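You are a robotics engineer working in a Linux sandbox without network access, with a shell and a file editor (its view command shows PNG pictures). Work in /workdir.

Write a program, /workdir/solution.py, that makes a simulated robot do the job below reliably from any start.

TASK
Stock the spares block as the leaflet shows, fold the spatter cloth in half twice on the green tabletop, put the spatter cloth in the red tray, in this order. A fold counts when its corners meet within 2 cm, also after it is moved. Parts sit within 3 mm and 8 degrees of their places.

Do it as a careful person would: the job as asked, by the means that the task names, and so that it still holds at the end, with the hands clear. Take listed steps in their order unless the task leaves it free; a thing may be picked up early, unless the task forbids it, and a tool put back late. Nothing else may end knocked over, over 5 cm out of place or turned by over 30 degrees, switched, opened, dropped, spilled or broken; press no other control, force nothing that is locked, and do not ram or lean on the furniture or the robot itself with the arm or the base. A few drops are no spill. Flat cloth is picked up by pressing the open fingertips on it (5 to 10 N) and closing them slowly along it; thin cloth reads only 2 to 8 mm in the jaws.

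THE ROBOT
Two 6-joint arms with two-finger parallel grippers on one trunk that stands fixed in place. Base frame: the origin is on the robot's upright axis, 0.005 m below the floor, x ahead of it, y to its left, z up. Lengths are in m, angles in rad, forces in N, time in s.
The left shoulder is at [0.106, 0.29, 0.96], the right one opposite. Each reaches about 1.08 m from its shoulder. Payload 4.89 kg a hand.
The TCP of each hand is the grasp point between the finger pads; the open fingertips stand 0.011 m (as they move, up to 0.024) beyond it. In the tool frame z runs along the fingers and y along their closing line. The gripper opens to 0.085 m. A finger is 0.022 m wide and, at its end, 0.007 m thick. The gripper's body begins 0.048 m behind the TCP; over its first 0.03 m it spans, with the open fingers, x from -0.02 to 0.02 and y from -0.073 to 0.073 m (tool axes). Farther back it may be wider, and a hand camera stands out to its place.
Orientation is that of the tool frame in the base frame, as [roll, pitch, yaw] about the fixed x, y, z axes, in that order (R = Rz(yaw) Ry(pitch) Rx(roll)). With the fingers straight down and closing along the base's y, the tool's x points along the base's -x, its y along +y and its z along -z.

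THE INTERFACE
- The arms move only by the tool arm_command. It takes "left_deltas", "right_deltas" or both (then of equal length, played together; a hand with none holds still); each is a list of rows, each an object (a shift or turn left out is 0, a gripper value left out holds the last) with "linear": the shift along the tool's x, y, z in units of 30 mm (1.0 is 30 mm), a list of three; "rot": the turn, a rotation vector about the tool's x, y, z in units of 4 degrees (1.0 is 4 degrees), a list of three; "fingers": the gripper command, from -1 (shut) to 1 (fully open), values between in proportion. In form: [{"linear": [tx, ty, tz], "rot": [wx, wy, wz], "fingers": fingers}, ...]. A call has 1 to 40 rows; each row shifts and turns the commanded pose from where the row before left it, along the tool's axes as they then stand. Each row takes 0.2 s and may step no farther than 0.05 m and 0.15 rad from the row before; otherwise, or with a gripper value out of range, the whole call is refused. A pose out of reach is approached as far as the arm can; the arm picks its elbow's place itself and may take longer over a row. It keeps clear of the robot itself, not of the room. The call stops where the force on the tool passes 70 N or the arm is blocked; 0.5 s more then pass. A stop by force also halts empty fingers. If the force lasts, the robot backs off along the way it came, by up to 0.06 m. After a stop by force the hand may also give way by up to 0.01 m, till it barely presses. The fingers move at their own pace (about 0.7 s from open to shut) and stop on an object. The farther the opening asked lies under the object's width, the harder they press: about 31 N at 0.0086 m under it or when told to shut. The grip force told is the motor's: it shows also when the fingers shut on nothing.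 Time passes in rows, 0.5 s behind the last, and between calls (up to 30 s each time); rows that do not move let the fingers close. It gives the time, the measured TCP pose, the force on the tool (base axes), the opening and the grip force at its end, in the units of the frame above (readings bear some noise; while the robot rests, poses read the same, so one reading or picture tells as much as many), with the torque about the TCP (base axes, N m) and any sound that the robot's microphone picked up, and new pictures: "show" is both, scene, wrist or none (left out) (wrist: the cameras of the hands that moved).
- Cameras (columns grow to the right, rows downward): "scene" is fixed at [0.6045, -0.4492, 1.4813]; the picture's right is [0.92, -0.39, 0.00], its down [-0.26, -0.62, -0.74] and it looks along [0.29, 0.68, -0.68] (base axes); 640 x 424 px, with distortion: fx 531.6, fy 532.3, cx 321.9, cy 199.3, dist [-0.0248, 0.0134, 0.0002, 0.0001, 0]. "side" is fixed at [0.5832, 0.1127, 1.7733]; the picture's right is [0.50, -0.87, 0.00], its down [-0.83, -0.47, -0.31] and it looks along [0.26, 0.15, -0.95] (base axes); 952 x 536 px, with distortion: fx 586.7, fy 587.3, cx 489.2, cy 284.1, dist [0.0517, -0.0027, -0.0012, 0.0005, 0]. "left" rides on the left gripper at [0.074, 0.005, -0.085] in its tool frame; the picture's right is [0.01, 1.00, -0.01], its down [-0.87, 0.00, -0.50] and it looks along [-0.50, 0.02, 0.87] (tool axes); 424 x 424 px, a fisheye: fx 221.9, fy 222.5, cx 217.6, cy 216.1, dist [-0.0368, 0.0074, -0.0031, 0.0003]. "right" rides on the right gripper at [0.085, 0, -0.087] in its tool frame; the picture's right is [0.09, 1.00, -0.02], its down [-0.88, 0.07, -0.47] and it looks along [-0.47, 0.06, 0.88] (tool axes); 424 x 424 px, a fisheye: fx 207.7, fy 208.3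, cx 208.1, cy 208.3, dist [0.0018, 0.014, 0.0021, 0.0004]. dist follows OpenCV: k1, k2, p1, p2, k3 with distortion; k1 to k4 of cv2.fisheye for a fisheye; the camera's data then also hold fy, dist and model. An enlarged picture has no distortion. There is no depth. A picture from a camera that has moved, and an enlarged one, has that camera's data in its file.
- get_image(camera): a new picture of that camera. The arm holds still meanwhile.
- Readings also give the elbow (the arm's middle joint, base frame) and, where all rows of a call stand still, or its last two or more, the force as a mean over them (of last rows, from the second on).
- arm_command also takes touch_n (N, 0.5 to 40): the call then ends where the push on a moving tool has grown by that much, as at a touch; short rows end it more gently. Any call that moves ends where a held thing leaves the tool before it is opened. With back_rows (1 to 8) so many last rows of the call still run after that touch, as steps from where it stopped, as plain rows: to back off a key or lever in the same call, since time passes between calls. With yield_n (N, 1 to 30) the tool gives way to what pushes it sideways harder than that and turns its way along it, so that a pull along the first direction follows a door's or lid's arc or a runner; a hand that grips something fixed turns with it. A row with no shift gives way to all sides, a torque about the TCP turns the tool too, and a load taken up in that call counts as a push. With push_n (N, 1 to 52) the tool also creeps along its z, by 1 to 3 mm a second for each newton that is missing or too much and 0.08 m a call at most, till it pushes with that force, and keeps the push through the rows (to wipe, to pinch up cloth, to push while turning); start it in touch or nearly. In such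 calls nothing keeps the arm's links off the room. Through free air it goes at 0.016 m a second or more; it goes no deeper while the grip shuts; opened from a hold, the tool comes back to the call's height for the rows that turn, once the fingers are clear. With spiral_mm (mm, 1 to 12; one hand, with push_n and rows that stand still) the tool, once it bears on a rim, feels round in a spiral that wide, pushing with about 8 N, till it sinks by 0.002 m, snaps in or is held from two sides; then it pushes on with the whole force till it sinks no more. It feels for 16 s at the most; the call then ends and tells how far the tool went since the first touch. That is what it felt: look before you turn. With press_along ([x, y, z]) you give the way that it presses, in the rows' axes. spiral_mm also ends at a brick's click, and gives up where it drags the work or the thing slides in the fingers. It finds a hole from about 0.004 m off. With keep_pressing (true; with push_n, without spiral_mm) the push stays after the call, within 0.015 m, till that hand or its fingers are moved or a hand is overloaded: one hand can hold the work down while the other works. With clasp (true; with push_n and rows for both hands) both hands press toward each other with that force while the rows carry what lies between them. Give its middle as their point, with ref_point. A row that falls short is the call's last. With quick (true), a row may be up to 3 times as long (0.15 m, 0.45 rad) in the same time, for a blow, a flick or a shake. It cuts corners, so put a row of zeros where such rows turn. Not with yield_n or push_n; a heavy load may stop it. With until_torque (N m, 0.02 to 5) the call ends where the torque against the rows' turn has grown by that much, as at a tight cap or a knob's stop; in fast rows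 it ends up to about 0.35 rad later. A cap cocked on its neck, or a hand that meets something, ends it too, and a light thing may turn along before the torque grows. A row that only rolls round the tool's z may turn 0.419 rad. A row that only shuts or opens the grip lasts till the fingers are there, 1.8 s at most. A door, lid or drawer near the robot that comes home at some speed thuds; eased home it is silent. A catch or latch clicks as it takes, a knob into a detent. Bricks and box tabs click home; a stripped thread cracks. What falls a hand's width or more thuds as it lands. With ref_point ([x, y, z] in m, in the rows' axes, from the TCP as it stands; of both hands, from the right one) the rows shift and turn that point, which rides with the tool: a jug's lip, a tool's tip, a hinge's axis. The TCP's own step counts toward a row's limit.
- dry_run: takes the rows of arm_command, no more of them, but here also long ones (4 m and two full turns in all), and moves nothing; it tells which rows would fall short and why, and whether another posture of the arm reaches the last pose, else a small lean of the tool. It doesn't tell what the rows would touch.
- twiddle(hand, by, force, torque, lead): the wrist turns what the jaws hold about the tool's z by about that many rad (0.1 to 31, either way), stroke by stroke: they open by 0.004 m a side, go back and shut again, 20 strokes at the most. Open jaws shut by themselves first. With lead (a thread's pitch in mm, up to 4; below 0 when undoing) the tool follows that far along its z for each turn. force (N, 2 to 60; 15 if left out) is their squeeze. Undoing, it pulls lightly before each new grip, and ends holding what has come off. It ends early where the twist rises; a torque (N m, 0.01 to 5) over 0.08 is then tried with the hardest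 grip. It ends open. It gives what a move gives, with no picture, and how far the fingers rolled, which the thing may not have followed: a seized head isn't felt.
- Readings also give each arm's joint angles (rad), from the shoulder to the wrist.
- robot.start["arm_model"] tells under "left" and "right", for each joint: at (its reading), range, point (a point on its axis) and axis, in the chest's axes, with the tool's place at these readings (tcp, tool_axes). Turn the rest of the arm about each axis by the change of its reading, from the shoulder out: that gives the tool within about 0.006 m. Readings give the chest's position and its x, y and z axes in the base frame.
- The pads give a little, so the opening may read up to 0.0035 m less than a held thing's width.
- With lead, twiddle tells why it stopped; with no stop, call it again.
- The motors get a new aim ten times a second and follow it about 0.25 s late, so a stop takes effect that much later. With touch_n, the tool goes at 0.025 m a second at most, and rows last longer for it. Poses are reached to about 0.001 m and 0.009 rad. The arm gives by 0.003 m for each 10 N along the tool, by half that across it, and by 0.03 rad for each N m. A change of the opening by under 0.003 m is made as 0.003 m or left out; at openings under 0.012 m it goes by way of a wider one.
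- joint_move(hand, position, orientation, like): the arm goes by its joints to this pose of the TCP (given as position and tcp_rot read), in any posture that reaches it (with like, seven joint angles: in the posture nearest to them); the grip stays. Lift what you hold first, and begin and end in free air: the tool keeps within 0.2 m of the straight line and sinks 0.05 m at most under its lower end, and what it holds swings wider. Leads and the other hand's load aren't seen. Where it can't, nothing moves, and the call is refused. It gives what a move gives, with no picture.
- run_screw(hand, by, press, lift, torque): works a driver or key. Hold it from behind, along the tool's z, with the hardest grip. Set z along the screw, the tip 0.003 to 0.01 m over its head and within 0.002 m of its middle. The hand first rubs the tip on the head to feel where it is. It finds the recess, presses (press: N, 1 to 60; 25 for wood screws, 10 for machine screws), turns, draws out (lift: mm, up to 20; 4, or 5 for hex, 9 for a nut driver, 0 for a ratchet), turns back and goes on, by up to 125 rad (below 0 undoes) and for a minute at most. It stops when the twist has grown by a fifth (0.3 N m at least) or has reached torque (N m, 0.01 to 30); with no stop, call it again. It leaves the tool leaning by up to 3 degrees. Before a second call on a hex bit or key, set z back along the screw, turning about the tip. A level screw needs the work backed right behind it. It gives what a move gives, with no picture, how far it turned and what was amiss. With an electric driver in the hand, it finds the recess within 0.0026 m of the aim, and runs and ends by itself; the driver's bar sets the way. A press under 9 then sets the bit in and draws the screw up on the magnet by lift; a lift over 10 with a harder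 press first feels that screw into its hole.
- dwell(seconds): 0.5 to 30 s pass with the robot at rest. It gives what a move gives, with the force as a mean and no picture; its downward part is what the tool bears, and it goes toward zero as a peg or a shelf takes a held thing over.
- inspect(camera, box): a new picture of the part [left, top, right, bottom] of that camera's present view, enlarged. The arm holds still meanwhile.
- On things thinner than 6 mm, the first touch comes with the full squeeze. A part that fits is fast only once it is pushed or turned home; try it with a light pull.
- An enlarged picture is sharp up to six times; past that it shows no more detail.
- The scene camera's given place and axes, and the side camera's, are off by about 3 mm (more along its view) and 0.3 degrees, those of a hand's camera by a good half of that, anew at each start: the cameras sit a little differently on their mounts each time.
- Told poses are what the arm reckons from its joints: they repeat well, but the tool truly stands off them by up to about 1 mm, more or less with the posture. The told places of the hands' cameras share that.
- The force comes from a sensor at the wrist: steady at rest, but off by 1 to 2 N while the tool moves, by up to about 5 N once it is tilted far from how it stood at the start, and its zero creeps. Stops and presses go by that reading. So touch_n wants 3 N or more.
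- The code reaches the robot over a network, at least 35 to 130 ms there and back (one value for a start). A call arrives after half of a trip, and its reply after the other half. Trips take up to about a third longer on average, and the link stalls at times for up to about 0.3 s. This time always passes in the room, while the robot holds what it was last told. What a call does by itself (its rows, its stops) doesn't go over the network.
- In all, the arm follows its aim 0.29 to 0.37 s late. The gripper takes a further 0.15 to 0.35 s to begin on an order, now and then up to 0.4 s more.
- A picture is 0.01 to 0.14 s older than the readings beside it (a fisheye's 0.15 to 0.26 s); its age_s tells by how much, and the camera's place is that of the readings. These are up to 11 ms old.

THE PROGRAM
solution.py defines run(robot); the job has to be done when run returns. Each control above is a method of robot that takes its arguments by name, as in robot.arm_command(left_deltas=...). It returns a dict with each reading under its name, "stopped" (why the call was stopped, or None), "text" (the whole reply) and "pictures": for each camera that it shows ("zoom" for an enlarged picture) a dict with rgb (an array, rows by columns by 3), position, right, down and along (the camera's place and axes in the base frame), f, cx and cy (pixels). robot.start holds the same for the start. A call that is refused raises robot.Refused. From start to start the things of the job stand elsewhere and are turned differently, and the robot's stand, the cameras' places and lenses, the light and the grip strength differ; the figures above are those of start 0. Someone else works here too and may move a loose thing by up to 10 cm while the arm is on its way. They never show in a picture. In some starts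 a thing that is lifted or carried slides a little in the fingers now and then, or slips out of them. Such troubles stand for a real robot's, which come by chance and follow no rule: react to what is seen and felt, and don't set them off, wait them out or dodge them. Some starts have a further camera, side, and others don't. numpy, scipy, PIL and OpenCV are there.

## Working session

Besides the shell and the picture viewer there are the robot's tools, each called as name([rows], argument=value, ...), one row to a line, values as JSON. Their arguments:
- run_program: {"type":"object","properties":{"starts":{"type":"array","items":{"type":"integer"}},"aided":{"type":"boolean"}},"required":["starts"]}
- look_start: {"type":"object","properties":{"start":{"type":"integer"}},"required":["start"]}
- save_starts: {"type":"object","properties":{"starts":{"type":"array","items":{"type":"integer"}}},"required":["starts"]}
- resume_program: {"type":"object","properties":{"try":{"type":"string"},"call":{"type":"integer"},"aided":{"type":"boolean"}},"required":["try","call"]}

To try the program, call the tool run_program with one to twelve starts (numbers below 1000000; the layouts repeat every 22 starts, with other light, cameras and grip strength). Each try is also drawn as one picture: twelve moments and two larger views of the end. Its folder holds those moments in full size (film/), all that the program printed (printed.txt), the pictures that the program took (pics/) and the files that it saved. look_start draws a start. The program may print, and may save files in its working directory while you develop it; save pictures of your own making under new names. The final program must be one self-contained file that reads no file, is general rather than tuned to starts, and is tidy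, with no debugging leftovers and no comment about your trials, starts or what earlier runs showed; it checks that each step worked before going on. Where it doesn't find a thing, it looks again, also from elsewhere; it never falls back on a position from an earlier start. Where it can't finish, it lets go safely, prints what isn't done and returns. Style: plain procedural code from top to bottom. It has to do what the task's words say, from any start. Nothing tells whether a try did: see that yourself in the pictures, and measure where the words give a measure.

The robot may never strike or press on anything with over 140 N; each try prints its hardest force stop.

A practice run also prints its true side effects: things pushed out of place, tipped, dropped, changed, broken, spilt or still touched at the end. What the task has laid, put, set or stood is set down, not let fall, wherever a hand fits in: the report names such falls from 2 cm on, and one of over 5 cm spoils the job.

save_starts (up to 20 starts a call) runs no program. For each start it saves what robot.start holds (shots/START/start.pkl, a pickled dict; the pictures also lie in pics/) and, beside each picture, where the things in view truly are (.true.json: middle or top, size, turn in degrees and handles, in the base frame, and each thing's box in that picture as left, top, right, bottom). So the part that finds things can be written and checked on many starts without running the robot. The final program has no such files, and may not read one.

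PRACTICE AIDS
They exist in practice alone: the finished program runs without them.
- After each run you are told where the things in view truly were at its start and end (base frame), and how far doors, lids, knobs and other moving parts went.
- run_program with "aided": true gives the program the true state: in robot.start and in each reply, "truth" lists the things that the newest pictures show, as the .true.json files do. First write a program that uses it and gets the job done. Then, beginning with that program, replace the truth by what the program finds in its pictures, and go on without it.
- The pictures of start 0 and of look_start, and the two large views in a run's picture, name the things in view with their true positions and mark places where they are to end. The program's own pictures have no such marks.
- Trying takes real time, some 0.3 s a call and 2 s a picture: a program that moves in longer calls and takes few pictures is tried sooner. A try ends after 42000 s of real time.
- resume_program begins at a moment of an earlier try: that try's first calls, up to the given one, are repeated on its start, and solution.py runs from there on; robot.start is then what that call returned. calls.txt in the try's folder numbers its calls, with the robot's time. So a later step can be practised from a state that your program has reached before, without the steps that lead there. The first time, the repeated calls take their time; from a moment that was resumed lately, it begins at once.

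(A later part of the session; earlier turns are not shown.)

```bash
cd /workdir && python tmp/mont.py tmp/m.png 5 0.55 $(ls runs/096_start238/pics/*.png | tail -10); sed -n 152,199p src/e_survey.py; grep -n "def top_view" -A32 src/d_see.py; grep -n "def measure_green" -A12 src/d_see.py;  grep -n "def free_places" -A20 src/*_plan.py | cut -d- -f2-
```

```text
def sight_block(hand):
    """Sightings (picture, middle, scale) of the block from all round that agree with each other, or None."""
    sightings = []
    for distance, roll in ((0.24, -1.4), (0.13, -1.4), (0.13, 0.0), (0.13, 1.4)):
        middle = on_block(0.0, 0.0, 0.03)
        move(hand, [view_pose(hand, middle, distance, roll)])
        picture = zoom(hand, middle, 0.1)
        if not (update_block(picture, (0.006, 0.006, 0.02, 0.04), 0.5)
                or search_block(picture, find_block(picture, middle), 0.06)):
            return None
        sightings.append((picture, on_block(0.0, 0.0, 0.0), S["scale"]))
        solution, misfit = solve_sightings(sightings, S["top"], 0.03)
        if misfit > 6:
            return None
        S.update(block=(*solution[:2], S["block"][2]), top=solution[2], scale=solution[3])
    return sightings


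def calibrate(hand):
    """Measure the table's height, the block's scale and how the hand's camera sits on its mount."""
    for _ in range(3):
        sightings = sight_block(hand)
        find_work(hand)
        if sightings:
            break
    require(sightings, "the spares block could not be measured")
    S["mount"][hand] = np.split(solve_sightings(sightings, S["top"], 0.03)[0][4:], 2)
    gather_parts(hand)
    top = touch_table(hand)
    solution = solve_sightings(sightings, top, 0.0005)[0]
    S["mount"][hand] = np.split(solution[4:], 2)
    for part in S["loose"]:
        part["foot"] = part["foot"] + (top - S["top"]) * UP
    S.update(top=top, scale=solution[3])


def survey(hand, attempt):
    """Look the work over anew; gives the hand that is nearest to the block."""
    if not overlook(hand, attempt):
        find_work(hand)
    if hand != nearest_hand(on_block(0.0, 0.0, 0.0)):
        hand = nearest_hand(on_block(0.0, 0.0, 0.0))
        find_work(hand)
    if hand in S["mount"]:
        gather_parts(hand)
    else:
        calibrate(hand)
    return hand
45:def top_view(picture, points, blur=0.8):
46-    """Red, blue and lightness against the green tabletop at the points of a grid, and where they are seen."""
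47-    against = tones(sample(picture, picture["rgb"], points), blur) - S["green"].get(picture["camera"], USUAL_GREEN)
48-    seen = ndimage.binary_erosion(sample(picture, unhidden(picture), points) > 0.99, iterations=2, border_value=1)
49-    return (*np.moveaxis(against, -1, 0), seen)
50-
51-
52-def ramp(value, low, high):
53-    return np.float32(np.clip((value - low) / (high - low), 0, 1))
54-
55-
56-def patches(mask, opening=1):
57-    """The connected parts of a mask without its thin bits, largest first."""
58-    labels, count = ndimage.label(ndimage.binary_opening(mask, iterations=opening))
59-    sizes = np.bincount(labels.ravel(), minlength=count + 1)[1:]
60-    return [labels == index + 1 for index in np.argsort(-sizes)[:6]]
61-
62-
63-def rectangle(points):
64-    """The corners of the least rectangle round level points."""
65-    corners = cv2.boxPoints(cv2.minAreaRect(np.float32(points[:, :2] * 1000))) / 1000
66-    return np.column_stack([corners, np.full(4, points[0, 2])])
67-
68-
69-def depth_in(outline, point):
70-    """How far a point lies inside a level polygon; negative outside."""
71-    return cv2.pointPolygonTest(np.float32(outline[:, :2]), (float(point[0]), float(point[1])), True)
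72-
73-
74-def edge_map(picture, blur):
75-    """The structure tensor of the colour gradient, scaled so that any clear edge has a strength near one."""
76-    image = cv2.GaussianBlur(tones(picture["rgb"], 0.3) * np.float32([1, 1, 0.35]), (0, 0), blur)
77-    gx, gy = (cv2.Sobel(image, cv2.CV_32F, *order) / 8 for order in ((1, 0), (0, 1)))
399:def measure_green(picture, centre):
400-    """Note the tones of the tabletop round a point as this camera gives them, unless they are known."""
401-    if picture["camera"] not in S["green"]:
402-        *tone, seen = top_view(picture, grid(at_height(centre, S["top"]), 0.26, 0.004))
403-        tone = np.dstack(tone)[seen]
404-        tone = tone[tone[:, 2] > np.percentile(tone[:, 2], 60) - 0.6]
405-        cast = tone[:, :2].max(1)
406-        S["green"][picture["camera"]] = USUAL_GREEN + np.median(tone[cast <= np.percentile(cast, 30)], 0)
407-
408-
409-def find_table(picture):
410-    """Note the green tabletop's front edge and how far it goes to either side."""
411-    points = grid(at_height(S["tray"].mean(0), S["top"]), 0.8, 0.004)
238:def free_places(part, seat, depths=(0.06, 0.03)):
    """Free spots by the table's front edge as (cost, point), best first."""
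    places, level = [], seat @ S["leftward"]
    for side in np.arange(max(level - 0.3, S["ends"][0] + 0.05), min(level + 0.3, S["ends"][1] - 0.05), 0.025):
        for depth in depths:
            point = on_table(depth, side)
            balls = obstacles(point, part)
            room = min(0.05, (np.linalg.norm(balls[:, :2] - point[:2], axis=1) - balls[:, 3]).min(initial=1),
                       -depth_in(S["cloth"], point))
            if room > 0.022:
                places.append((2.6 - 40 * room - 10 * depth + abs(side - level), point))
    return sorted(places, key=lambda place: place[0])


def staging(hand, part, seat):
    """How to lay a part by the table's edge, top outward, so that it can be gripped end on; failing that, nearer.

    Gives (cost, closing line, tilt, the part as laid) or None.
    """
    firsts, unturned = grips(hand, part, (0, 0.25, 0.5, 0.7))[:6], heading(bearing(part["axis"]))
    everything, options, nearer = S["loose"], [], []
```

View /workdir/tmp/m.png

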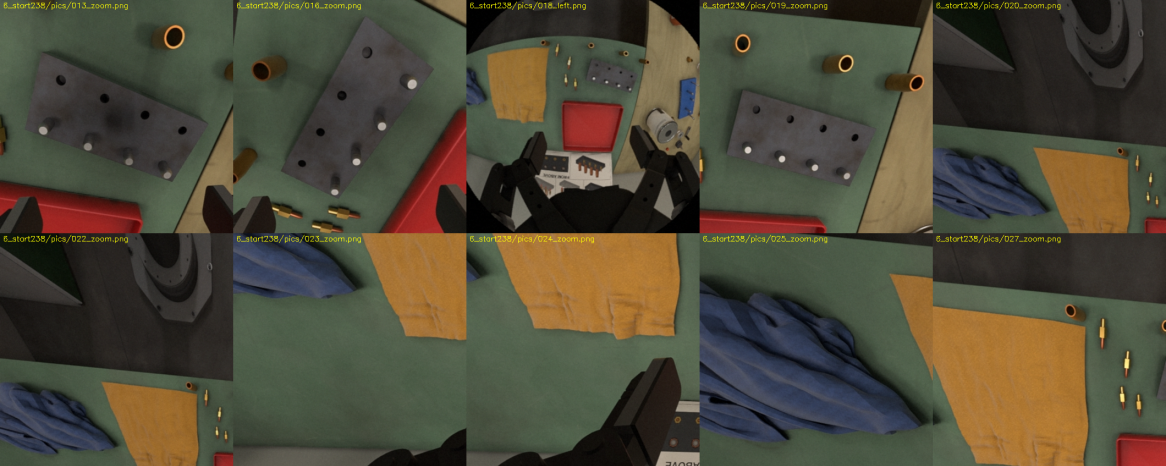

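```bash
cd /workdir && cmp solution.py tmp/solution_096.py && wc -l solution.py src/*.py && cat fin mk && sed -n 380,520p src/d_see.py
```

```text
  1831 solution.py
   282 src/a_base.py
   305 src/c_plan.py
   490 src/d_see.py
    93 src/dev.py
    41 src/dev2.py
   199 src/e_survey.py
   139 src/f_parts.py
   392 src/g_cloth.py
    24 src/h_run.py
    41 src/x1.py
    34 src/x10.py
   147 src/x11.py
    33 src/x12.py
    11 src/x13.py
    31 src/x14.py
    35 src/x15.py
    13 src/x16.py
    12 src/x17.py
     5 src/x18.py
    16 src/x19.py
    33 src/x2.py
    17 src/x20.py
    10 src/x21.py
    16 src/x22.py
     6 src/x23.py
    12 src/x24.py
    35 src/x3.py
    31 src/x4.py
    39 src/x5.py
    35 src/x6.py
    29 src/x7.py
    41 src/x8.py
    35 src/x9.py
     6 src/xc.py
     5 src/xf.py
     8 src/xp.py
    39 src/xq.py
    21 src/xr.py
     5 src/xs.py
  4597 total
#!/bin/bash
cd /workdir; cat src/a_base.py src/c_plan.py src/d_see.py src/e_survey.py src/f_parts.py src/g_cloth.py src/h_run.py > solution.py && python -c "import solution" && wc solution.py
#!/bin/bash
cd /workdir; cat src/a_base.py src/c_plan.py src/d_see.py src/e_survey.py src/f_parts.py $(ls src/[gh]_*.py 2>/dev/null) src/dev.py $(for x in "$@"; do echo src/$x.py; done) > solution.py && python -c "import solution"


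# ---------------------------------------------------------------- finding the tray, the table and the cloth

def find_tray(picture, centre, reach):
    """The area that shows of the red tray and its corners, or no area and None."""
    mask = True
    for height in (TRAY_RIM, 0):
        points = grid(at_height(centre, S["top"] + height), reach, 0.003)
        red, blue, light, seen = top_view(picture, points)
        mask = mask & seen & (red > 0.72) & (red + blue > 0.4) & (light > -1.6)
    for patch in patches(mask, 2):
        corners = rectangle(points[patch])
        sides, area = np.linalg.norm(corners[1:3] - corners[:2], axis=1), patch.sum() * 0.003 ** 2
        if sides.max() < 0.3 and area > 0.008:
            return area, corners
    return 0.0, None


def measure_green(picture, centre):
    """Note the tones of the tabletop round a point as this camera gives them, unless they are known."""
    if picture["camera"] not in S["green"]:
        *tone, seen = top_view(picture, grid(at_height(centre, S["top"]), 0.26, 0.004))
        tone = np.dstack(tone)[seen]
        tone = tone[tone[:, 2] > np.percentile(tone[:, 2], 60) - 0.6]
        cast = tone[:, :2].max(1)
        S["green"][picture["camera"]] = USUAL_GREEN + np.median(tone[cast <= np.percentile(cast, 30)], 0)


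def find_table(picture):
    """Note the green tabletop's front edge and how far it goes to either side."""
    points = grid(at_height(S["tray"].mean(0), S["top"]), 0.8, 0.004)
    red, blue, light, seen = top_view(picture, points, 1.0)
    for green in patches(seen & (abs(red) < 0.085) & (abs(blue) < 0.13) & (light > -0.55), 2)[:1]:
        rim = points[green & ~ndimage.binary_erosion(green) & ndimage.binary_erosion(seen, iterations=3)]
        depths = rim @ np.array([heading(bearing(S["tray"].mean(0)) + a) for a in np.arange(-1, 1, 0.005)]).T
        on_edge = depths < depths.min(0, initial=9) + 0.008
        edge = rim[on_edge[:, on_edge.sum(0).argmax()]]
        if len(edge) > 50:
            along = cv2.fitLine(np.float32(edge[:, :2] * 1000), cv2.DIST_HUBER, 0, 0.01, 0.001)[:2, 0]
            inward = cross(at_height(along, 0), UP)
            S["inward"] = inward * np.sign(inward @ edge[0])
            S["leftward"] = cross(UP, S["inward"])
            S["front"] = np.median(edge @ S["inward"])
            right, left = np.percentile(rim @ S["leftward"], (1, 97))
            S["ends"] = (min(right, S.get("ends", [right])[0]), left)
            return True
    return False


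def edge_error(picture, outline):
    """How far behind its known place a picture shows the table's front edge beside the cloth."""
    side = outline.mean(0) @ S["leftward"]
    points, tangents = line(on_table(0, side - 0.24), on_table(0, side + 0.24), 120)
    bare = [depth_in(outline, point) < -0.02 for point in points]
    shifts = np.arange(-0.012, 0.012, 0.0003)
    points = points + shifts[:, None, None] * S["inward"]
    support = edge_support(picture, edge_map(picture, 1.0), points, tangents) @ bare / max(sum(bare), 40)
    return shifts[support.argmax()] if depth_behind_edge(picture["position"]) > 0 and support.max() > 0.3 else 0.0


def cloth_points(picture, centre, reach, pitch=0.002):
    """The points of the table's level round a place that the cloth covers in a picture, or None."""
    points = grid(at_height(centre, S["top"] + 0.003), reach, pitch)
    measure_green(picture, centre)
    red, blue, light, seen = top_view(picture, points)
    mask = seen & (red - blue > 0.42) & (red > 0.17) & (red + blue < 0.5) & (light > -1.3)
    mask &= (points @ S["leftward"] < S["ends"][1] - 0.03) & (depth_behind_edge(points) > -0.08)
    margin = round(0.009 / pitch)
    for patch in patches(mask, margin)[:1]:
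        if patch.sum() * pitch ** 2 > 0.002:
            return points[ndimage.binary_dilation(patch, iterations=margin, mask=mask)]
    return None


def cloth_shape(points, ahead):
    """The rectangle round the cloth, taken along its side nearest to a direction, and the cloth's corners in it."""
    box = rectangle(points)
    sides = box - np.roll(box, 1, 0)
    ahead = max(map(unit, sides), key=lambda side: side @ ahead)
    left = cross(UP, ahead)
    length, width, outline = abs(sides @ ahead).max(), abs(sides @ left).max(), hull(points)
    return {"centre": at_height(box.mean(0), S["top"]), "ahead": ahead, "length": length, "width": width,
            "fill": cv2.contourArea(np.float32(outline[:, :2])) / (length * width), "outline": outline, "points": points}


def cloth_corner(points, u, v):
    """Where the two sides of the cloth meet that face in two directions."""
    close = points[np.linalg.norm(points - points[np.argmax(points @ (u + v))], axis=1) < 0.012]
    return at_height(u * (close @ u).max() + v * (close @ v).max(), S["top"])


def edge_between(left, right):
    """The middle of the cloth's edge between two corners, the direction from it away from the robot, and its length."""
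    return (left + right) / 2, cross(unit(left - right), UP), np.linalg.norm(left - right)


def near_edge(shape):
    return edge_between(*(cloth_corner(shape["points"], sign * cross(UP, shape["ahead"]), -shape["ahead"]) for sign in (1, -1)))


def clutter(picture, centre):
    """The points round a place on the table that things other than the cloth cover."""
    points = grid(at_height(centre, S["top"]), 0.36, 0.004)
    red, blue, _, seen = top_view(picture, points)
    other = seen & ((blue > 0.15) | (red > 0.7)) & (depth_behind_edge(points) > 0.01)
    return np.vstack([points[ndimage.binary_opening(other, iterations=2)], obstacles(on_block(0.0, 0.0, 0.0))[:, :3]])


def hull(points):
    return points[cv2.convexHull(np.float32(points[:, :2]), returnPoints=False)[:, 0]]
```

```bash
cd /workdir && cat src/e_survey.py && cat tmp/env.py && ls runs/096_start238 runs/096_start238/pics && cat runs/096_start238/calls.txt runs/096_start238/printed.txt
```

```text
# ---------------------------------------------------------------- looking the work over

def require(condition, trouble):
    if not condition:
        raise RuntimeError(trouble)


def nearest_hand(point):
    return min(HANDS, key=lambda hand: np.linalg.norm(point - S["arm"][hand]["shoulder"]))


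def view_pose(hand, point, distance, roll=0.0):
    """Fingers toward a point from a distance, leaning no more than the reach asks."""
    outward = point - S["arm"][hand]["shoulder"]
    for tilt in np.arange(0, 1.0, 0.05):
        z = lean(outward, tilt)
        pose = point - distance * z, rolled(hand, point - distance * z, z, roll)
        if reaches(hand, *pose):
            break
    return pose


def rest_pose(hand, azimuth=0.0):
    p = at_height(S["arm"][hand]["shoulder"] + 0.4 * heading(azimuth), S["top"] + 0.38)
    return p, tool_frame(-UP, heading(azimuth + math.pi / 2))


def go_high(poses):
    """Bring hands up and then across to poses high above the table; a hand without a pose goes to rest."""
    routes = {}
    for hand in HANDS:
        (p, R), goal = S["aim"][hand], poses.get(hand, rest_pose(hand))
        if not arrived(hand, goal, 0.03):
            z = max(p[2], goal[0][2])
            while z > p[2] and not reaches(hand, at_height(p, z), R):
                z -= 0.02
            routes[hand] = [(at_height(p, max(z, p[2])), R), goal]
    if routes:
        move_together(routes)


def locate_tray(pictures):
    sightings = [find_tray(picture, np.array([0.7, 0.0]), 1.0) for picture in pictures]
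    S["tray"] = max(sightings, key=lambda sighting: sighting[0])[1]
    return S["tray"] is not None


def find_workplace():
    """Find the red tray, looking round if need be, and from there the table."""
    found = locate_tray(S["cameras"].values())
    for azimuth in (0.0, 0.7, -0.7, None):
        for nearer in (0.18, 0.3) if found else ():
            middle = S["tray"].mean(0)
            hand = nearest_hand(middle)
            spot = middle - nearer * unit(at_height(middle - S["arm"][hand]["shoulder"], 0))
            go_high({hand: view_pose(hand, spot, 0.36)})
            picture = look(hand)
            S["green"] = {}
            measure_green(picture, middle)
            if find_table(picture) and depth_behind_edge(middle) > 0.05:
                return hand
        require(azimuth is not None, "the red tray on the green tabletop was not found")
        go_high({hand: rest_pose(hand, azimuth) for hand in HANDS})
        S["green"] = {}
        found = locate_tray([look(camera) for camera in S["cameras"]])


def overlook(hand, attempt=0):
    """From high above, note where the table's edge, the tray, the cloth and the block are; whether all were seen."""
    side, roll = ((-0.04, 0.0), (-0.14, 0.6), (0.04, -0.6))[attempt % 3]
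    spot = on_table(0.14, S["tray"].mean(0) @ S["leftward"] + side)
    go_high({hand: view_pose(hand, spot, 0.34, roll)})
    picture = look(hand)
    measure_green(picture, spot)
    find_table(picture)
    area, corners = find_tray(picture, S["tray"].mean(0), 0.35)
    if area > 0.02:
        S["tray"] = corners
    cloth = cloth_points(picture, spot, 0.7, 0.003)
    if cloth is not None:
        S["cloth"] = hull(cloth)
    for place in find_block(picture, spot):
        close = zoom(hand, at_height(place, S["top"] + BLOCK_HEIGHT), 0.12)
        if search_block(close, [place], 0.0 if S["mount"] else 0.06):
            check_seats(close)
            return S["cloth"] is not None
    return False


def find_work(hand):
    require(any(overlook(hand, attempt) for attempt in range(3)), "the spares block or the cloth was not found")


def missing(kind):
    return [index for index in range(4) if (kind["name"], index) not in S["seated"]]


def gather_parts(hand):
    """From the high view, search round the block till all loose parts are seen clearly or nothing is left to search."""
    block, found = on_block(0.0, 0.0, 0.0), []
    for depth, side in ((0.14, 0.0), (0.14, -0.19), (0.36, -0.19), (0.36, 0.02), (0.14, -0.42), (0.14, 0.16)):
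        centre = on_table(depth, min(block @ S["leftward"], S["ends"][1] - 0.12) + side)
        picture = zoom(hand, centre, 0.17)
        found += find_parts(picture, centre, 0.2)
        S["loose"] = []
        for part in sorted(found, key=lambda part: -part["support"]):
            waist = along_part(part, 0.022)
            if (depth_behind_edge(waist) > -0.005 and waist @ S["leftward"] < S["ends"][1] + 0.12
                    and sum(other["kind"] is part["kind"] for other in S["loose"]) < len(missing(part["kind"]))
                    and all(np.linalg.norm(cross(along_part(other, 0.022) - waist, unit(picture["position"] - waist)))
                            > 0.009 for other in S["loose"])):
                S["loose"].append(part)
        if sum(part["support"] > 0.45 for part in S["loose"]) + len(S["seated"]) == 8:
            break


def looks_bare(hand, point):
    red, blue, _, seen = top_view(zoom(hand, point, 0.045), grid(point, 0.014, 0.001))
    return np.mean(seen & (red - blue > 0.25)) < 0.03


def touch_table(hand):
    """The table's height as the fingertips feel it at a free place."""
    block = on_block(0.0, 0.0, 0.0)
    for _, point in free_places(None, block) + free_places(None, block, (0.1, 0.14, 0.18, 0.22)):
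        p, R = tip_pose(point, view_pose(hand, point, fingertip(0))[1], 0)
        if (pose_cost(hand, (p, R), 0, obstacles(point)) < 1.5 and looks_bare(hand, point)
                and go(hand, route_to(hand, raised((p, R), 0.05)), opening=0)):
            touched = move(hand, [raised((p, R), -0.014)], step=0.002, touch_n=4)["stopped"]
            error = (S["pose"][hand][0] - p)[2]
            move(hand, [raised((p, R), 0.09)])
            if touched and error < 0.006:
                return S["top"] + error
    raise RuntimeError("the tabletop could not be felt")


def solve_sightings(sightings, top, doubt):
    """The block's middle, its scale and the errors of the camera's mount that best suit sightings of the block."""
    rows = [np.diag([0, 0, 1 / doubt, 0] + [1 / 0.002] * 3 + [1 / 0.003] * 3)]
    values = [rows[0][2] * top]
    for picture, middle, scale in sightings:
        ray, axes = middle - picture["position"], camera_axes(picture)
        rows.append(np.column_stack([np.eye(3), -ray / scale, -axes, -np.cross(axes.T, ray).T]) / 0.0003)
        values.append(picture["position"] / 0.0003)
    rows, values = np.vstack(rows), np.concatenate(values)
    solution = np.linalg.lstsq(rows, values, rcond=None)[0]
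    return solution, np.abs(rows @ solution - values).max()


def sight_block(hand):
    """Sightings (picture, middle, scale) of the block from all round that agree with each other, or None."""
    sightings = []
    for distance, roll in ((0.24, -1.4), (0.13, -1.4), (0.13, 0.0), (0.13, 1.4)):
        middle = on_block(0.0, 0.0, 0.03)
        move(hand, [view_pose(hand, middle, distance, roll)])
        picture = zoom(hand, middle, 0.1)
        if not (update_block(picture, (0.006, 0.006, 0.02, 0.04), 0.5)
                or search_block(picture, find_block(picture, middle), 0.06)):
            return None
        sightings.append((picture, on_block(0.0, 0.0, 0.0), S["scale"]))
        solution, misfit = solve_sightings(sightings, S["top"], 0.03)
        if misfit > 6:
            return None
        S.update(block=(*solution[:2], S["block"][2]), top=solution[2], scale=solution[3])
    return sightings


def calibrate(hand):
    """Measure the table's height, the block's scale and how the hand's camera sits on its mount."""
    for _ in range(3):
        sightings = sight_block(hand)
        find_work(hand)
        if sightings:
            break
    require(sightings, "the spares block could not be measured")
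    S["mount"][hand] = np.split(solve_sightings(sightings, S["top"], 0.03)[0][4:], 2)
    gather_parts(hand)
    top = touch_table(hand)
    solution = solve_sightings(sightings, top, 0.0005)[0]
    S["mount"][hand] = np.split(solution[4:], 2)
    for part in S["loose"]:
        part["foot"] = part["foot"] + (top - S["top"]) * UP
    S.update(top=top, scale=solution[3])


def survey(hand, attempt):
    """Look the work over anew; gives the hand that is nearest to the block."""
    if not overlook(hand, attempt):
        find_work(hand)
    if hand != nearest_hand(on_block(0.0, 0.0, 0.0)):
        hand = nearest_hand(on_block(0.0, 0.0, 0.0))
        find_work(hand)
    if hand in S["mount"]:
        gather_parts(hand)
    else:
        calibrate(hand)
    return hand
import sys,time,glob
from rec import *
exec(compile(''.join(open('/workdir/src/'+f).read() for f in ('a_base.py','c_plan.py','d_see.py','e_survey.py','f_parts.py','g_cloth.py','dev.py')),'prog','exec'))
def old_rec(r,green=None):
    """set S from a record of the aided runs 018/021; gives the picture"""
    keep={k:S.get(k,{}) for k in('mount','green')}; S.clear(); S.update(r['S']); S.update(keep)
    for p in S['loose']+list(S['seated'].values()): p['kind']=NOZZLE if p['kind']['name']=='gas nozzle' else TIP
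    return remounted({k:(np.array(v) if isinstance(v,list) else v) for k,v in r['pic'].items()},r['cam'])
def set_green(r):
    S['green']={}; S['mount']={}; p=old_rec(r); g=grid(on_block(0.,0.,0.),.15,.003); a,b,l,seen=top_view(p,g)
    m=seen&(g@S['inward']>S['front'])&(g@S['leftward']<S['ends'][1]); m&=a<np.percentile(a[m],50)
    S['green'][r['cam']]=np.median(np.dstack([a,b,l])[m],0)
def draw(im,p,part,col):
    for x,y in project(p,part_contour(part,p['position'])[0] if isinstance(part,dict) else part): 
        if 0<=x<im.shape[1] and 0<=y<im.shape[0]: cv2.circle(im,(int(x+.5),int(y+.5)),1,col,-1)
runs/096_start238:
calls.txt
film
film.png
pics
printed.txt
solution.py

runs/096_start238/pics:
000_left.json
000_left.png
000_right.json
000_right.png
000_scene.json
000_scene.png
000_side.json
000_side.png
002_left.json
002_left.png
005_left.json
005_left.png
006_zoom.json
006_zoom.png
008_zoom.json
008_zoom.png
011_zoom.json
011_zoom.png
013_zoom.json
013_zoom.png
016_zoom.json
016_zoom.png
018_left.json
018_left.png
019_zoom.json
019_zoom.png
020_zoom.json
020_zoom.png
022_zoom.json
022_zoom.png
023_zoom.json
023_zoom.png
024_zoom.json
024_zoom.png
025_zoom.json
025_zoom.png
027_zoom.json
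027_zoom.png
1 4.5 s arm_command
2 4.8 s get_image
3 6.2 s arm_command
4 6.4 s get_image
5 6.9 s inspect
6 10.8 s arm_command
7 11.0 s inspect
8 12.6 s arm_command
9 12.7 s inspect
10 16.0 s arm_command
11 16.1 s inspect
12 19.3 s arm_command
13 19.5 s inspect
14 23.5 s arm_command
15 23.7 s get_image
16 24.1 s inspect
17 25.1 s inspect
18 26.9 s inspect
19 28.2 s inspect
20 29.6 s inspect
21 31.3 s inspect
22 32.5 s inspect
23 37.3 s arm_command
Stopped: the tabletop could not be felt. Not done: stock the spares block; fold the spatter cloth twice and put it in the red tray.
```

```bash
cd /workdir && cat src/a_base.py src/h_run.py
```

```text
import math

import cv2
import numpy as np
from scipy import ndimage
from scipy.optimize import least_squares
from scipy.spatial.transform import Rotation

UP = np.array([0.0, 0.0, 1.0])
HANDS = ("left", "right")
FULL_OPENING = 0.085
TRUNK_FRONT, TRUNK_TOP = 0.155, 0.8
USUAL_TABLE_HEIGHT = 0.75

# What the program knows at the moment: the robot, its last readings and what it has seen.
S = {}


# ---------------------------------------------------------------- geometry

def unit(v):
    v = np.asarray(v, float)
    return v / max(np.linalg.norm(v), 1e-12)


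def cross(a, b):
    return np.array([a[1] * b[2] - a[2] * b[1], a[2] * b[0] - a[0] * b[2], a[0] * b[1] - a[1] * b[0]])


def heading(angle):
    return np.array([math.cos(angle), math.sin(angle), 0.0])


def bearing(direction):
    return math.atan2(direction[1], direction[0])


def at_height(point, z):
    return np.array([point[0], point[1], z])


def turn(axis, angle):
    return Rotation.from_rotvec(unit(axis) * angle).as_matrix()


def tool_frame(along, closing):
    """Orientation with the fingers along one direction and closing along another."""
    z = unit(along)
    y = unit(closing - z * (closing @ z))
    return np.column_stack([cross(y, z), y, z])


# ---------------------------------------------------------------- the arms

def read_arm(start, hand):
    """Link lengths of an arm, from the model that the robot gives."""
    model = start["arm_model"][hand]
    point, axis = np.array(model["point"]), np.array(model["axis"])
    side = axis[1]
    flat = point - np.outer(point @ side, side)
    tcp = np.array(model["tcp"])
    return {"shoulder": np.array(start["chest position"]) + point[0],
            "upper": np.linalg.norm(flat[3] - flat[1]),
            "fore": np.linalg.norm(flat[4] - flat[3]),
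            "offset": (point[5] - point[0]) @ side,
            "wrist": abs((point[6] - point[5]) @ axis[5]),
            "tool": abs((tcp - point[5]) @ axis[6]),
            "bend": model["range"][4],
            "roll": model["range"][6][1]}


def wrist_axes(hand, p, z):
    """The wrist's middle, the normal of the arm's plane and the axis of the fifth joint."""
    arm = S["arm"][hand]
    middle = p - arm["tool"] * z
    d = middle - arm["shoulder"]
    azimuth = math.atan2(d[1], d[0]) - math.asin(arm["offset"] / max(math.hypot(d[0], d[1]), 0.15))
    side = heading(azimuth + math.pi / 2)
    return middle, side, unit(cross(z, side))


def posture(hand, p, R):
    """How much reach is to spare at a pose, the last joint's angle and the places of the wrist joints."""
    arm = S["arm"][hand]
    middle, side, fifth = wrist_axes(hand, p, R[:, 2])
    second = middle - arm["wrist"] * fifth
    first = second - arm["offset"] * side
    spare = arm["upper"] + arm["fore"] - np.linalg.norm(first - arm["shoulder"])
    roll = math.atan2(fifth @ R[:, 1], -fifth @ R[:, 0])
    return spare, roll, (middle, second, first)


def rolled(hand, p, z, roll):
    """The orientation with the fingers along z and the last joint at the given angle."""
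    fifth = wrist_axes(hand, p, z)[2]
    x = -fifth * math.cos(roll) - cross(z, fifth) * math.sin(roll)
    return np.column_stack([x, cross(z, x), z])


def reaches(hand, p, R, margin=0.012):
    """Whether the arm takes a pose inside its joints' ranges, clear of the trunk and of the wrist's singular posture."""
    arm = S["arm"][hand]
    spare, roll, (middle, second, first) = posture(hand, p, R)
    side = (second - first) / arm["offset"]
    if not margin < spare < 0.6 or abs(roll) > arm["roll"] - 0.08 or abs(side @ R[:, 2]) > 0.85:
        return False
    if min(math.hypot(max(x - TRUNK_FRONT, 0), max(z - TRUNK_TOP, 0)) for x, _, z in (middle, second, first)) < 0.073:
        return False
    span = np.linalg.norm(first - arm["shoulder"])
    bend = (math.acos((first - arm["shoulder"])[2] / span)
            + math.acos((arm["fore"] ** 2 + span ** 2 - arm["upper"] ** 2) / (2 * arm["fore"] * span))
            + math.atan2(R[:, 2] @ cross(side, UP), -R[2, 2]))
    return arm["bend"][0] + 0.1 < bend < arm["bend"][1] - 0.1


def note(reply):
    """Keep the readings of a reply."""
    for hand in HANDS:
        if hand + "_position" in reply:
            S["pose"][hand] = (np.array(reply[hand + "_position"], float),
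                               Rotation.from_euler("xyz", reply[hand + "_tcp_rot"]).as_matrix())
            S["width"][hand] = reply[hand + "_width"]
            S["grip"][hand] = reply[hand + "_gripper_force"]
    return reply


def between(hand, a, b, count):
    """Poses from a to b; the last joint turns the way that stays inside its range."""
    (p0, R0), (p1, R1) = a, b
    r0, r1 = posture(hand, p0, R0)[1], posture(hand, p1, R1)[1]
    poses = []
    for t in np.arange(1, count + 1) / count:
        p = p0 + t * (p1 - p0)
        poses.append((p, rolled(hand, p, unit((1 - t) * R0[:, 2] + t * R1[:, 2]), r0 + t * (r1 - r0))))
    return poses


def angle_between(R0, R1):
    return math.acos(np.clip((np.trace(R0.T @ R1) - 1) / 2, -1, 1))


def rows_needed(hand, a, b, step, swing):
    count = max(1, math.ceil(np.linalg.norm(b[0] - a[0]) / step),
                math.ceil(abs(posture(hand, *a)[1] - posture(hand, *b)[1])))
    while count < 200:
        poses = [a] + between(hand, a, b, count)
        fastest = max(angle_between(u[1], v[1]) for u, v in zip(poses, poses[1:]))
        if fastest <= swing:
            break
        count = math.ceil(count * fastest / swing)
    return count


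def rows_through(pose, poses, openings):
    rows = []
    for (p0, R0), (p1, R1) in zip([pose] + poses, poses):
        rows.append({"linear": (R0.T @ (p1 - p0) / 0.03).tolist(),
                     "rot": (Rotation.from_matrix(R0.T @ R1).as_rotvec() / math.radians(4)).tolist()})
    for row, opening in zip(rows, openings):
        row["fingers"] = float(np.clip(2 * opening / FULL_OPENING - 1, -1, 1))
    return rows


def send(paths, openings=(), **options):
    """One call through the poses of each hand. The robot's aim is tracked, or read where it has strayed."""
    deltas = {hand + "_deltas": rows_through(S["aim"][hand], poses, openings) for hand, poses in paths.items()}
    reply = note(S["robot"].arm_command(**deltas, **options))
    for hand, poses in paths.items():
        (p, R), (q, Q) = poses[-1], S["pose"][hand]
        if reply["stopped"] or np.linalg.norm(p - q) > 0.0015:
            p = q
        S["aim"][hand] = (p, Q if angle_between(R, Q) > 0.015 else R)
    return reply


def move_together(routes, step=0.04, swing=0.13, opening=None, **options):
    """Lead each hand through its waypoints, in step with the other; gives the last reply."""
    legs = {hand: list(zip([S["aim"][hand]] + route, route)) for hand, route in routes.items()}
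    paths = {hand: [] for hand in routes}
    for ends in zip(*legs.values()):
        count = max(rows_needed(hand, a, b, step, swing) for hand, (a, b) in zip(legs, ends))
        for hand, (a, b) in zip(legs, ends):
            paths[hand] += between(hand, a, b, count)
    for first in range(0, max(len(poses) for poses in paths.values()), 40):
        reply = send({hand: poses[first:first + 40] for hand, poses in paths.items()},
                     [] if opening is None else [opening], **options)
        if reply["stopped"]:
            break
    return reply


def move(hand, route, **options):
    return move_together({hand: route}, **options)


def arrived(hand, pose, within=0.004):
    p, R = S["pose"][hand]
    return np.linalg.norm(p - pose[0]) < within and angle_between(R, pose[1]) < 0.06


def go(hand, route, **options):
    """Move through free air; whether the hand got there."""
    return not move(hand, route, **options)["stopped"] and arrived(hand, route[-1], 0.008)


def set_fingers(hand, opening):
    send({hand: [S["aim"][hand]]}, [opening])
    return S["width"][hand]


def begin(robot):
    S.clear()
    S.update(robot=robot, pose={}, width={}, grip={}, mount={}, green={}, loose=[], seated={}, scale=1.0,
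             top=USUAL_TABLE_HEIGHT, block=None, cloth=None, taken=None, setbacks=0,
             arm={hand: read_arm(robot.start, hand) for hand in HANDS})
    note(robot.start)
    S["aim"] = dict(S["pose"])
    S["cameras"] = {name: remounted(picture, name) for name, picture in robot.start["pictures"].items()}


# ---------------------------------------------------------------- the cameras

def camera_axes(picture):
    return np.column_stack([picture["right"], picture["down"], picture["along"]])


def project(picture, points):
    """Pixels of points of the base frame."""
    c = (np.asarray(points, float) - picture["position"]) @ camera_axes(picture)
    depth = np.maximum(c[..., 2], 1e-3)
    x, y = c[..., 0] / depth, c[..., 1] / depth
    k = picture.get("dist")
    if picture.get("model") == "fisheye":
        r = np.maximum(np.hypot(x, y), 1e-9)
        a = np.arctan(r)
        gain = a * (1 + k[0] * a ** 2 + k[1] * a ** 4 + k[2] * a ** 6 + k[3] * a ** 8) / r
        x, y = x * gain, y * gain
    elif k is not None:
        rr = np.minimum(x * x + y * y, 2.0)
        gain = 1 + k[0] * rr + k[1] * rr ** 2 + k[4] * rr ** 3
        x, y = (x * gain + 2 * k[2] * x * y + k[3] * (rr + 2 * x * x),
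                y * gain + k[2] * (rr + 2 * y * y) + 2 * k[3] * x * y)
    return np.stack([picture["f"] * x + picture["cx"], picture.get("fy", picture["f"]) * y + picture["cy"]], -1)


def remounted(picture, camera):
    """A picture with its camera's name, the pose of the hand that bears it, and the correction of its mount."""
    shift, twist = S["mount"].get(camera, (np.zeros(3), np.zeros(3)))
    axes = camera_axes(picture)
    right, down, along = (axes @ Rotation.from_rotvec(twist).as_matrix()).T
    return dict(picture, position=picture["position"] + axes @ shift, right=right, down=down, along=along,
                camera=camera, hands={hand: (S["pose"][hand], S["width"][hand]) for hand in HANDS})


def look(camera):
    return remounted(S["robot"].get_image(camera=camera)["pictures"][camera], camera)


def present_view(camera):
    """The data of a camera as it stands now."""
    if camera not in S["cameras"]:
        S["cameras"][camera] = look(camera)
    picture = S["cameras"][camera]
    if camera not in HANDS:
        return picture
    (p0, R0), (p, R) = picture["hands"][camera][0], S["pose"][camera]
    return dict(picture, position=p + R @ R0.T @ (picture["position"] - p0),
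                **{key: R @ R0.T @ picture[key] for key in ("right", "down", "along")})


def zoom(camera, point, radius):
    """An enlarged picture of what lies within the radius of a point."""
    view = present_view(camera)
    ray = unit(point - view["position"])
    a = unit(cross(ray, view["down"]))
    b = cross(ray, a)
    pixels = project(view, [point + radius * d for d in (a, -a, b, -b)])
    height, width = view["rgb"].shape[:2]
    low = np.clip(pixels.min(0), 0, [width - 20, height - 20])
    high = np.clip(pixels.max(0), low + 20, [width, height])
    box = [int(round(v)) for v in (*low, *high)]
    return remounted(S["robot"].inspect(camera=camera, box=box)["pictures"]["zoom"], camera)


# ---------------------------------------------------------------- the job

def let_go():
    """Set down whatever a hand still holds, and bring both hands clear of the work."""
    for hand in HANDS:
        if S["width"][hand] > 0.001 and S["grip"][hand] > 8:
            p, R = S["aim"][hand]
            move(hand, [(at_height(p, S["top"] + 0.03), R)], step=0.005, touch_n=4)
            set_fingers(hand, S["width"][hand] + 0.015)
    go_high({})


def run(robot):
    begin(robot)
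    to_do = ["stock the spares block", "fold the spatter cloth twice and put it in the red tray"]
    try:
        stock_block(find_workplace())
        to_do.pop(0)
        fold_and_stow(nearest_hand(S["tray"].mean(0)))
    except (RuntimeError, robot.Refused) as trouble:
        print(f"Stopped: {trouble}. Not done: {'; '.join(to_do)}.")
    let_go()
```

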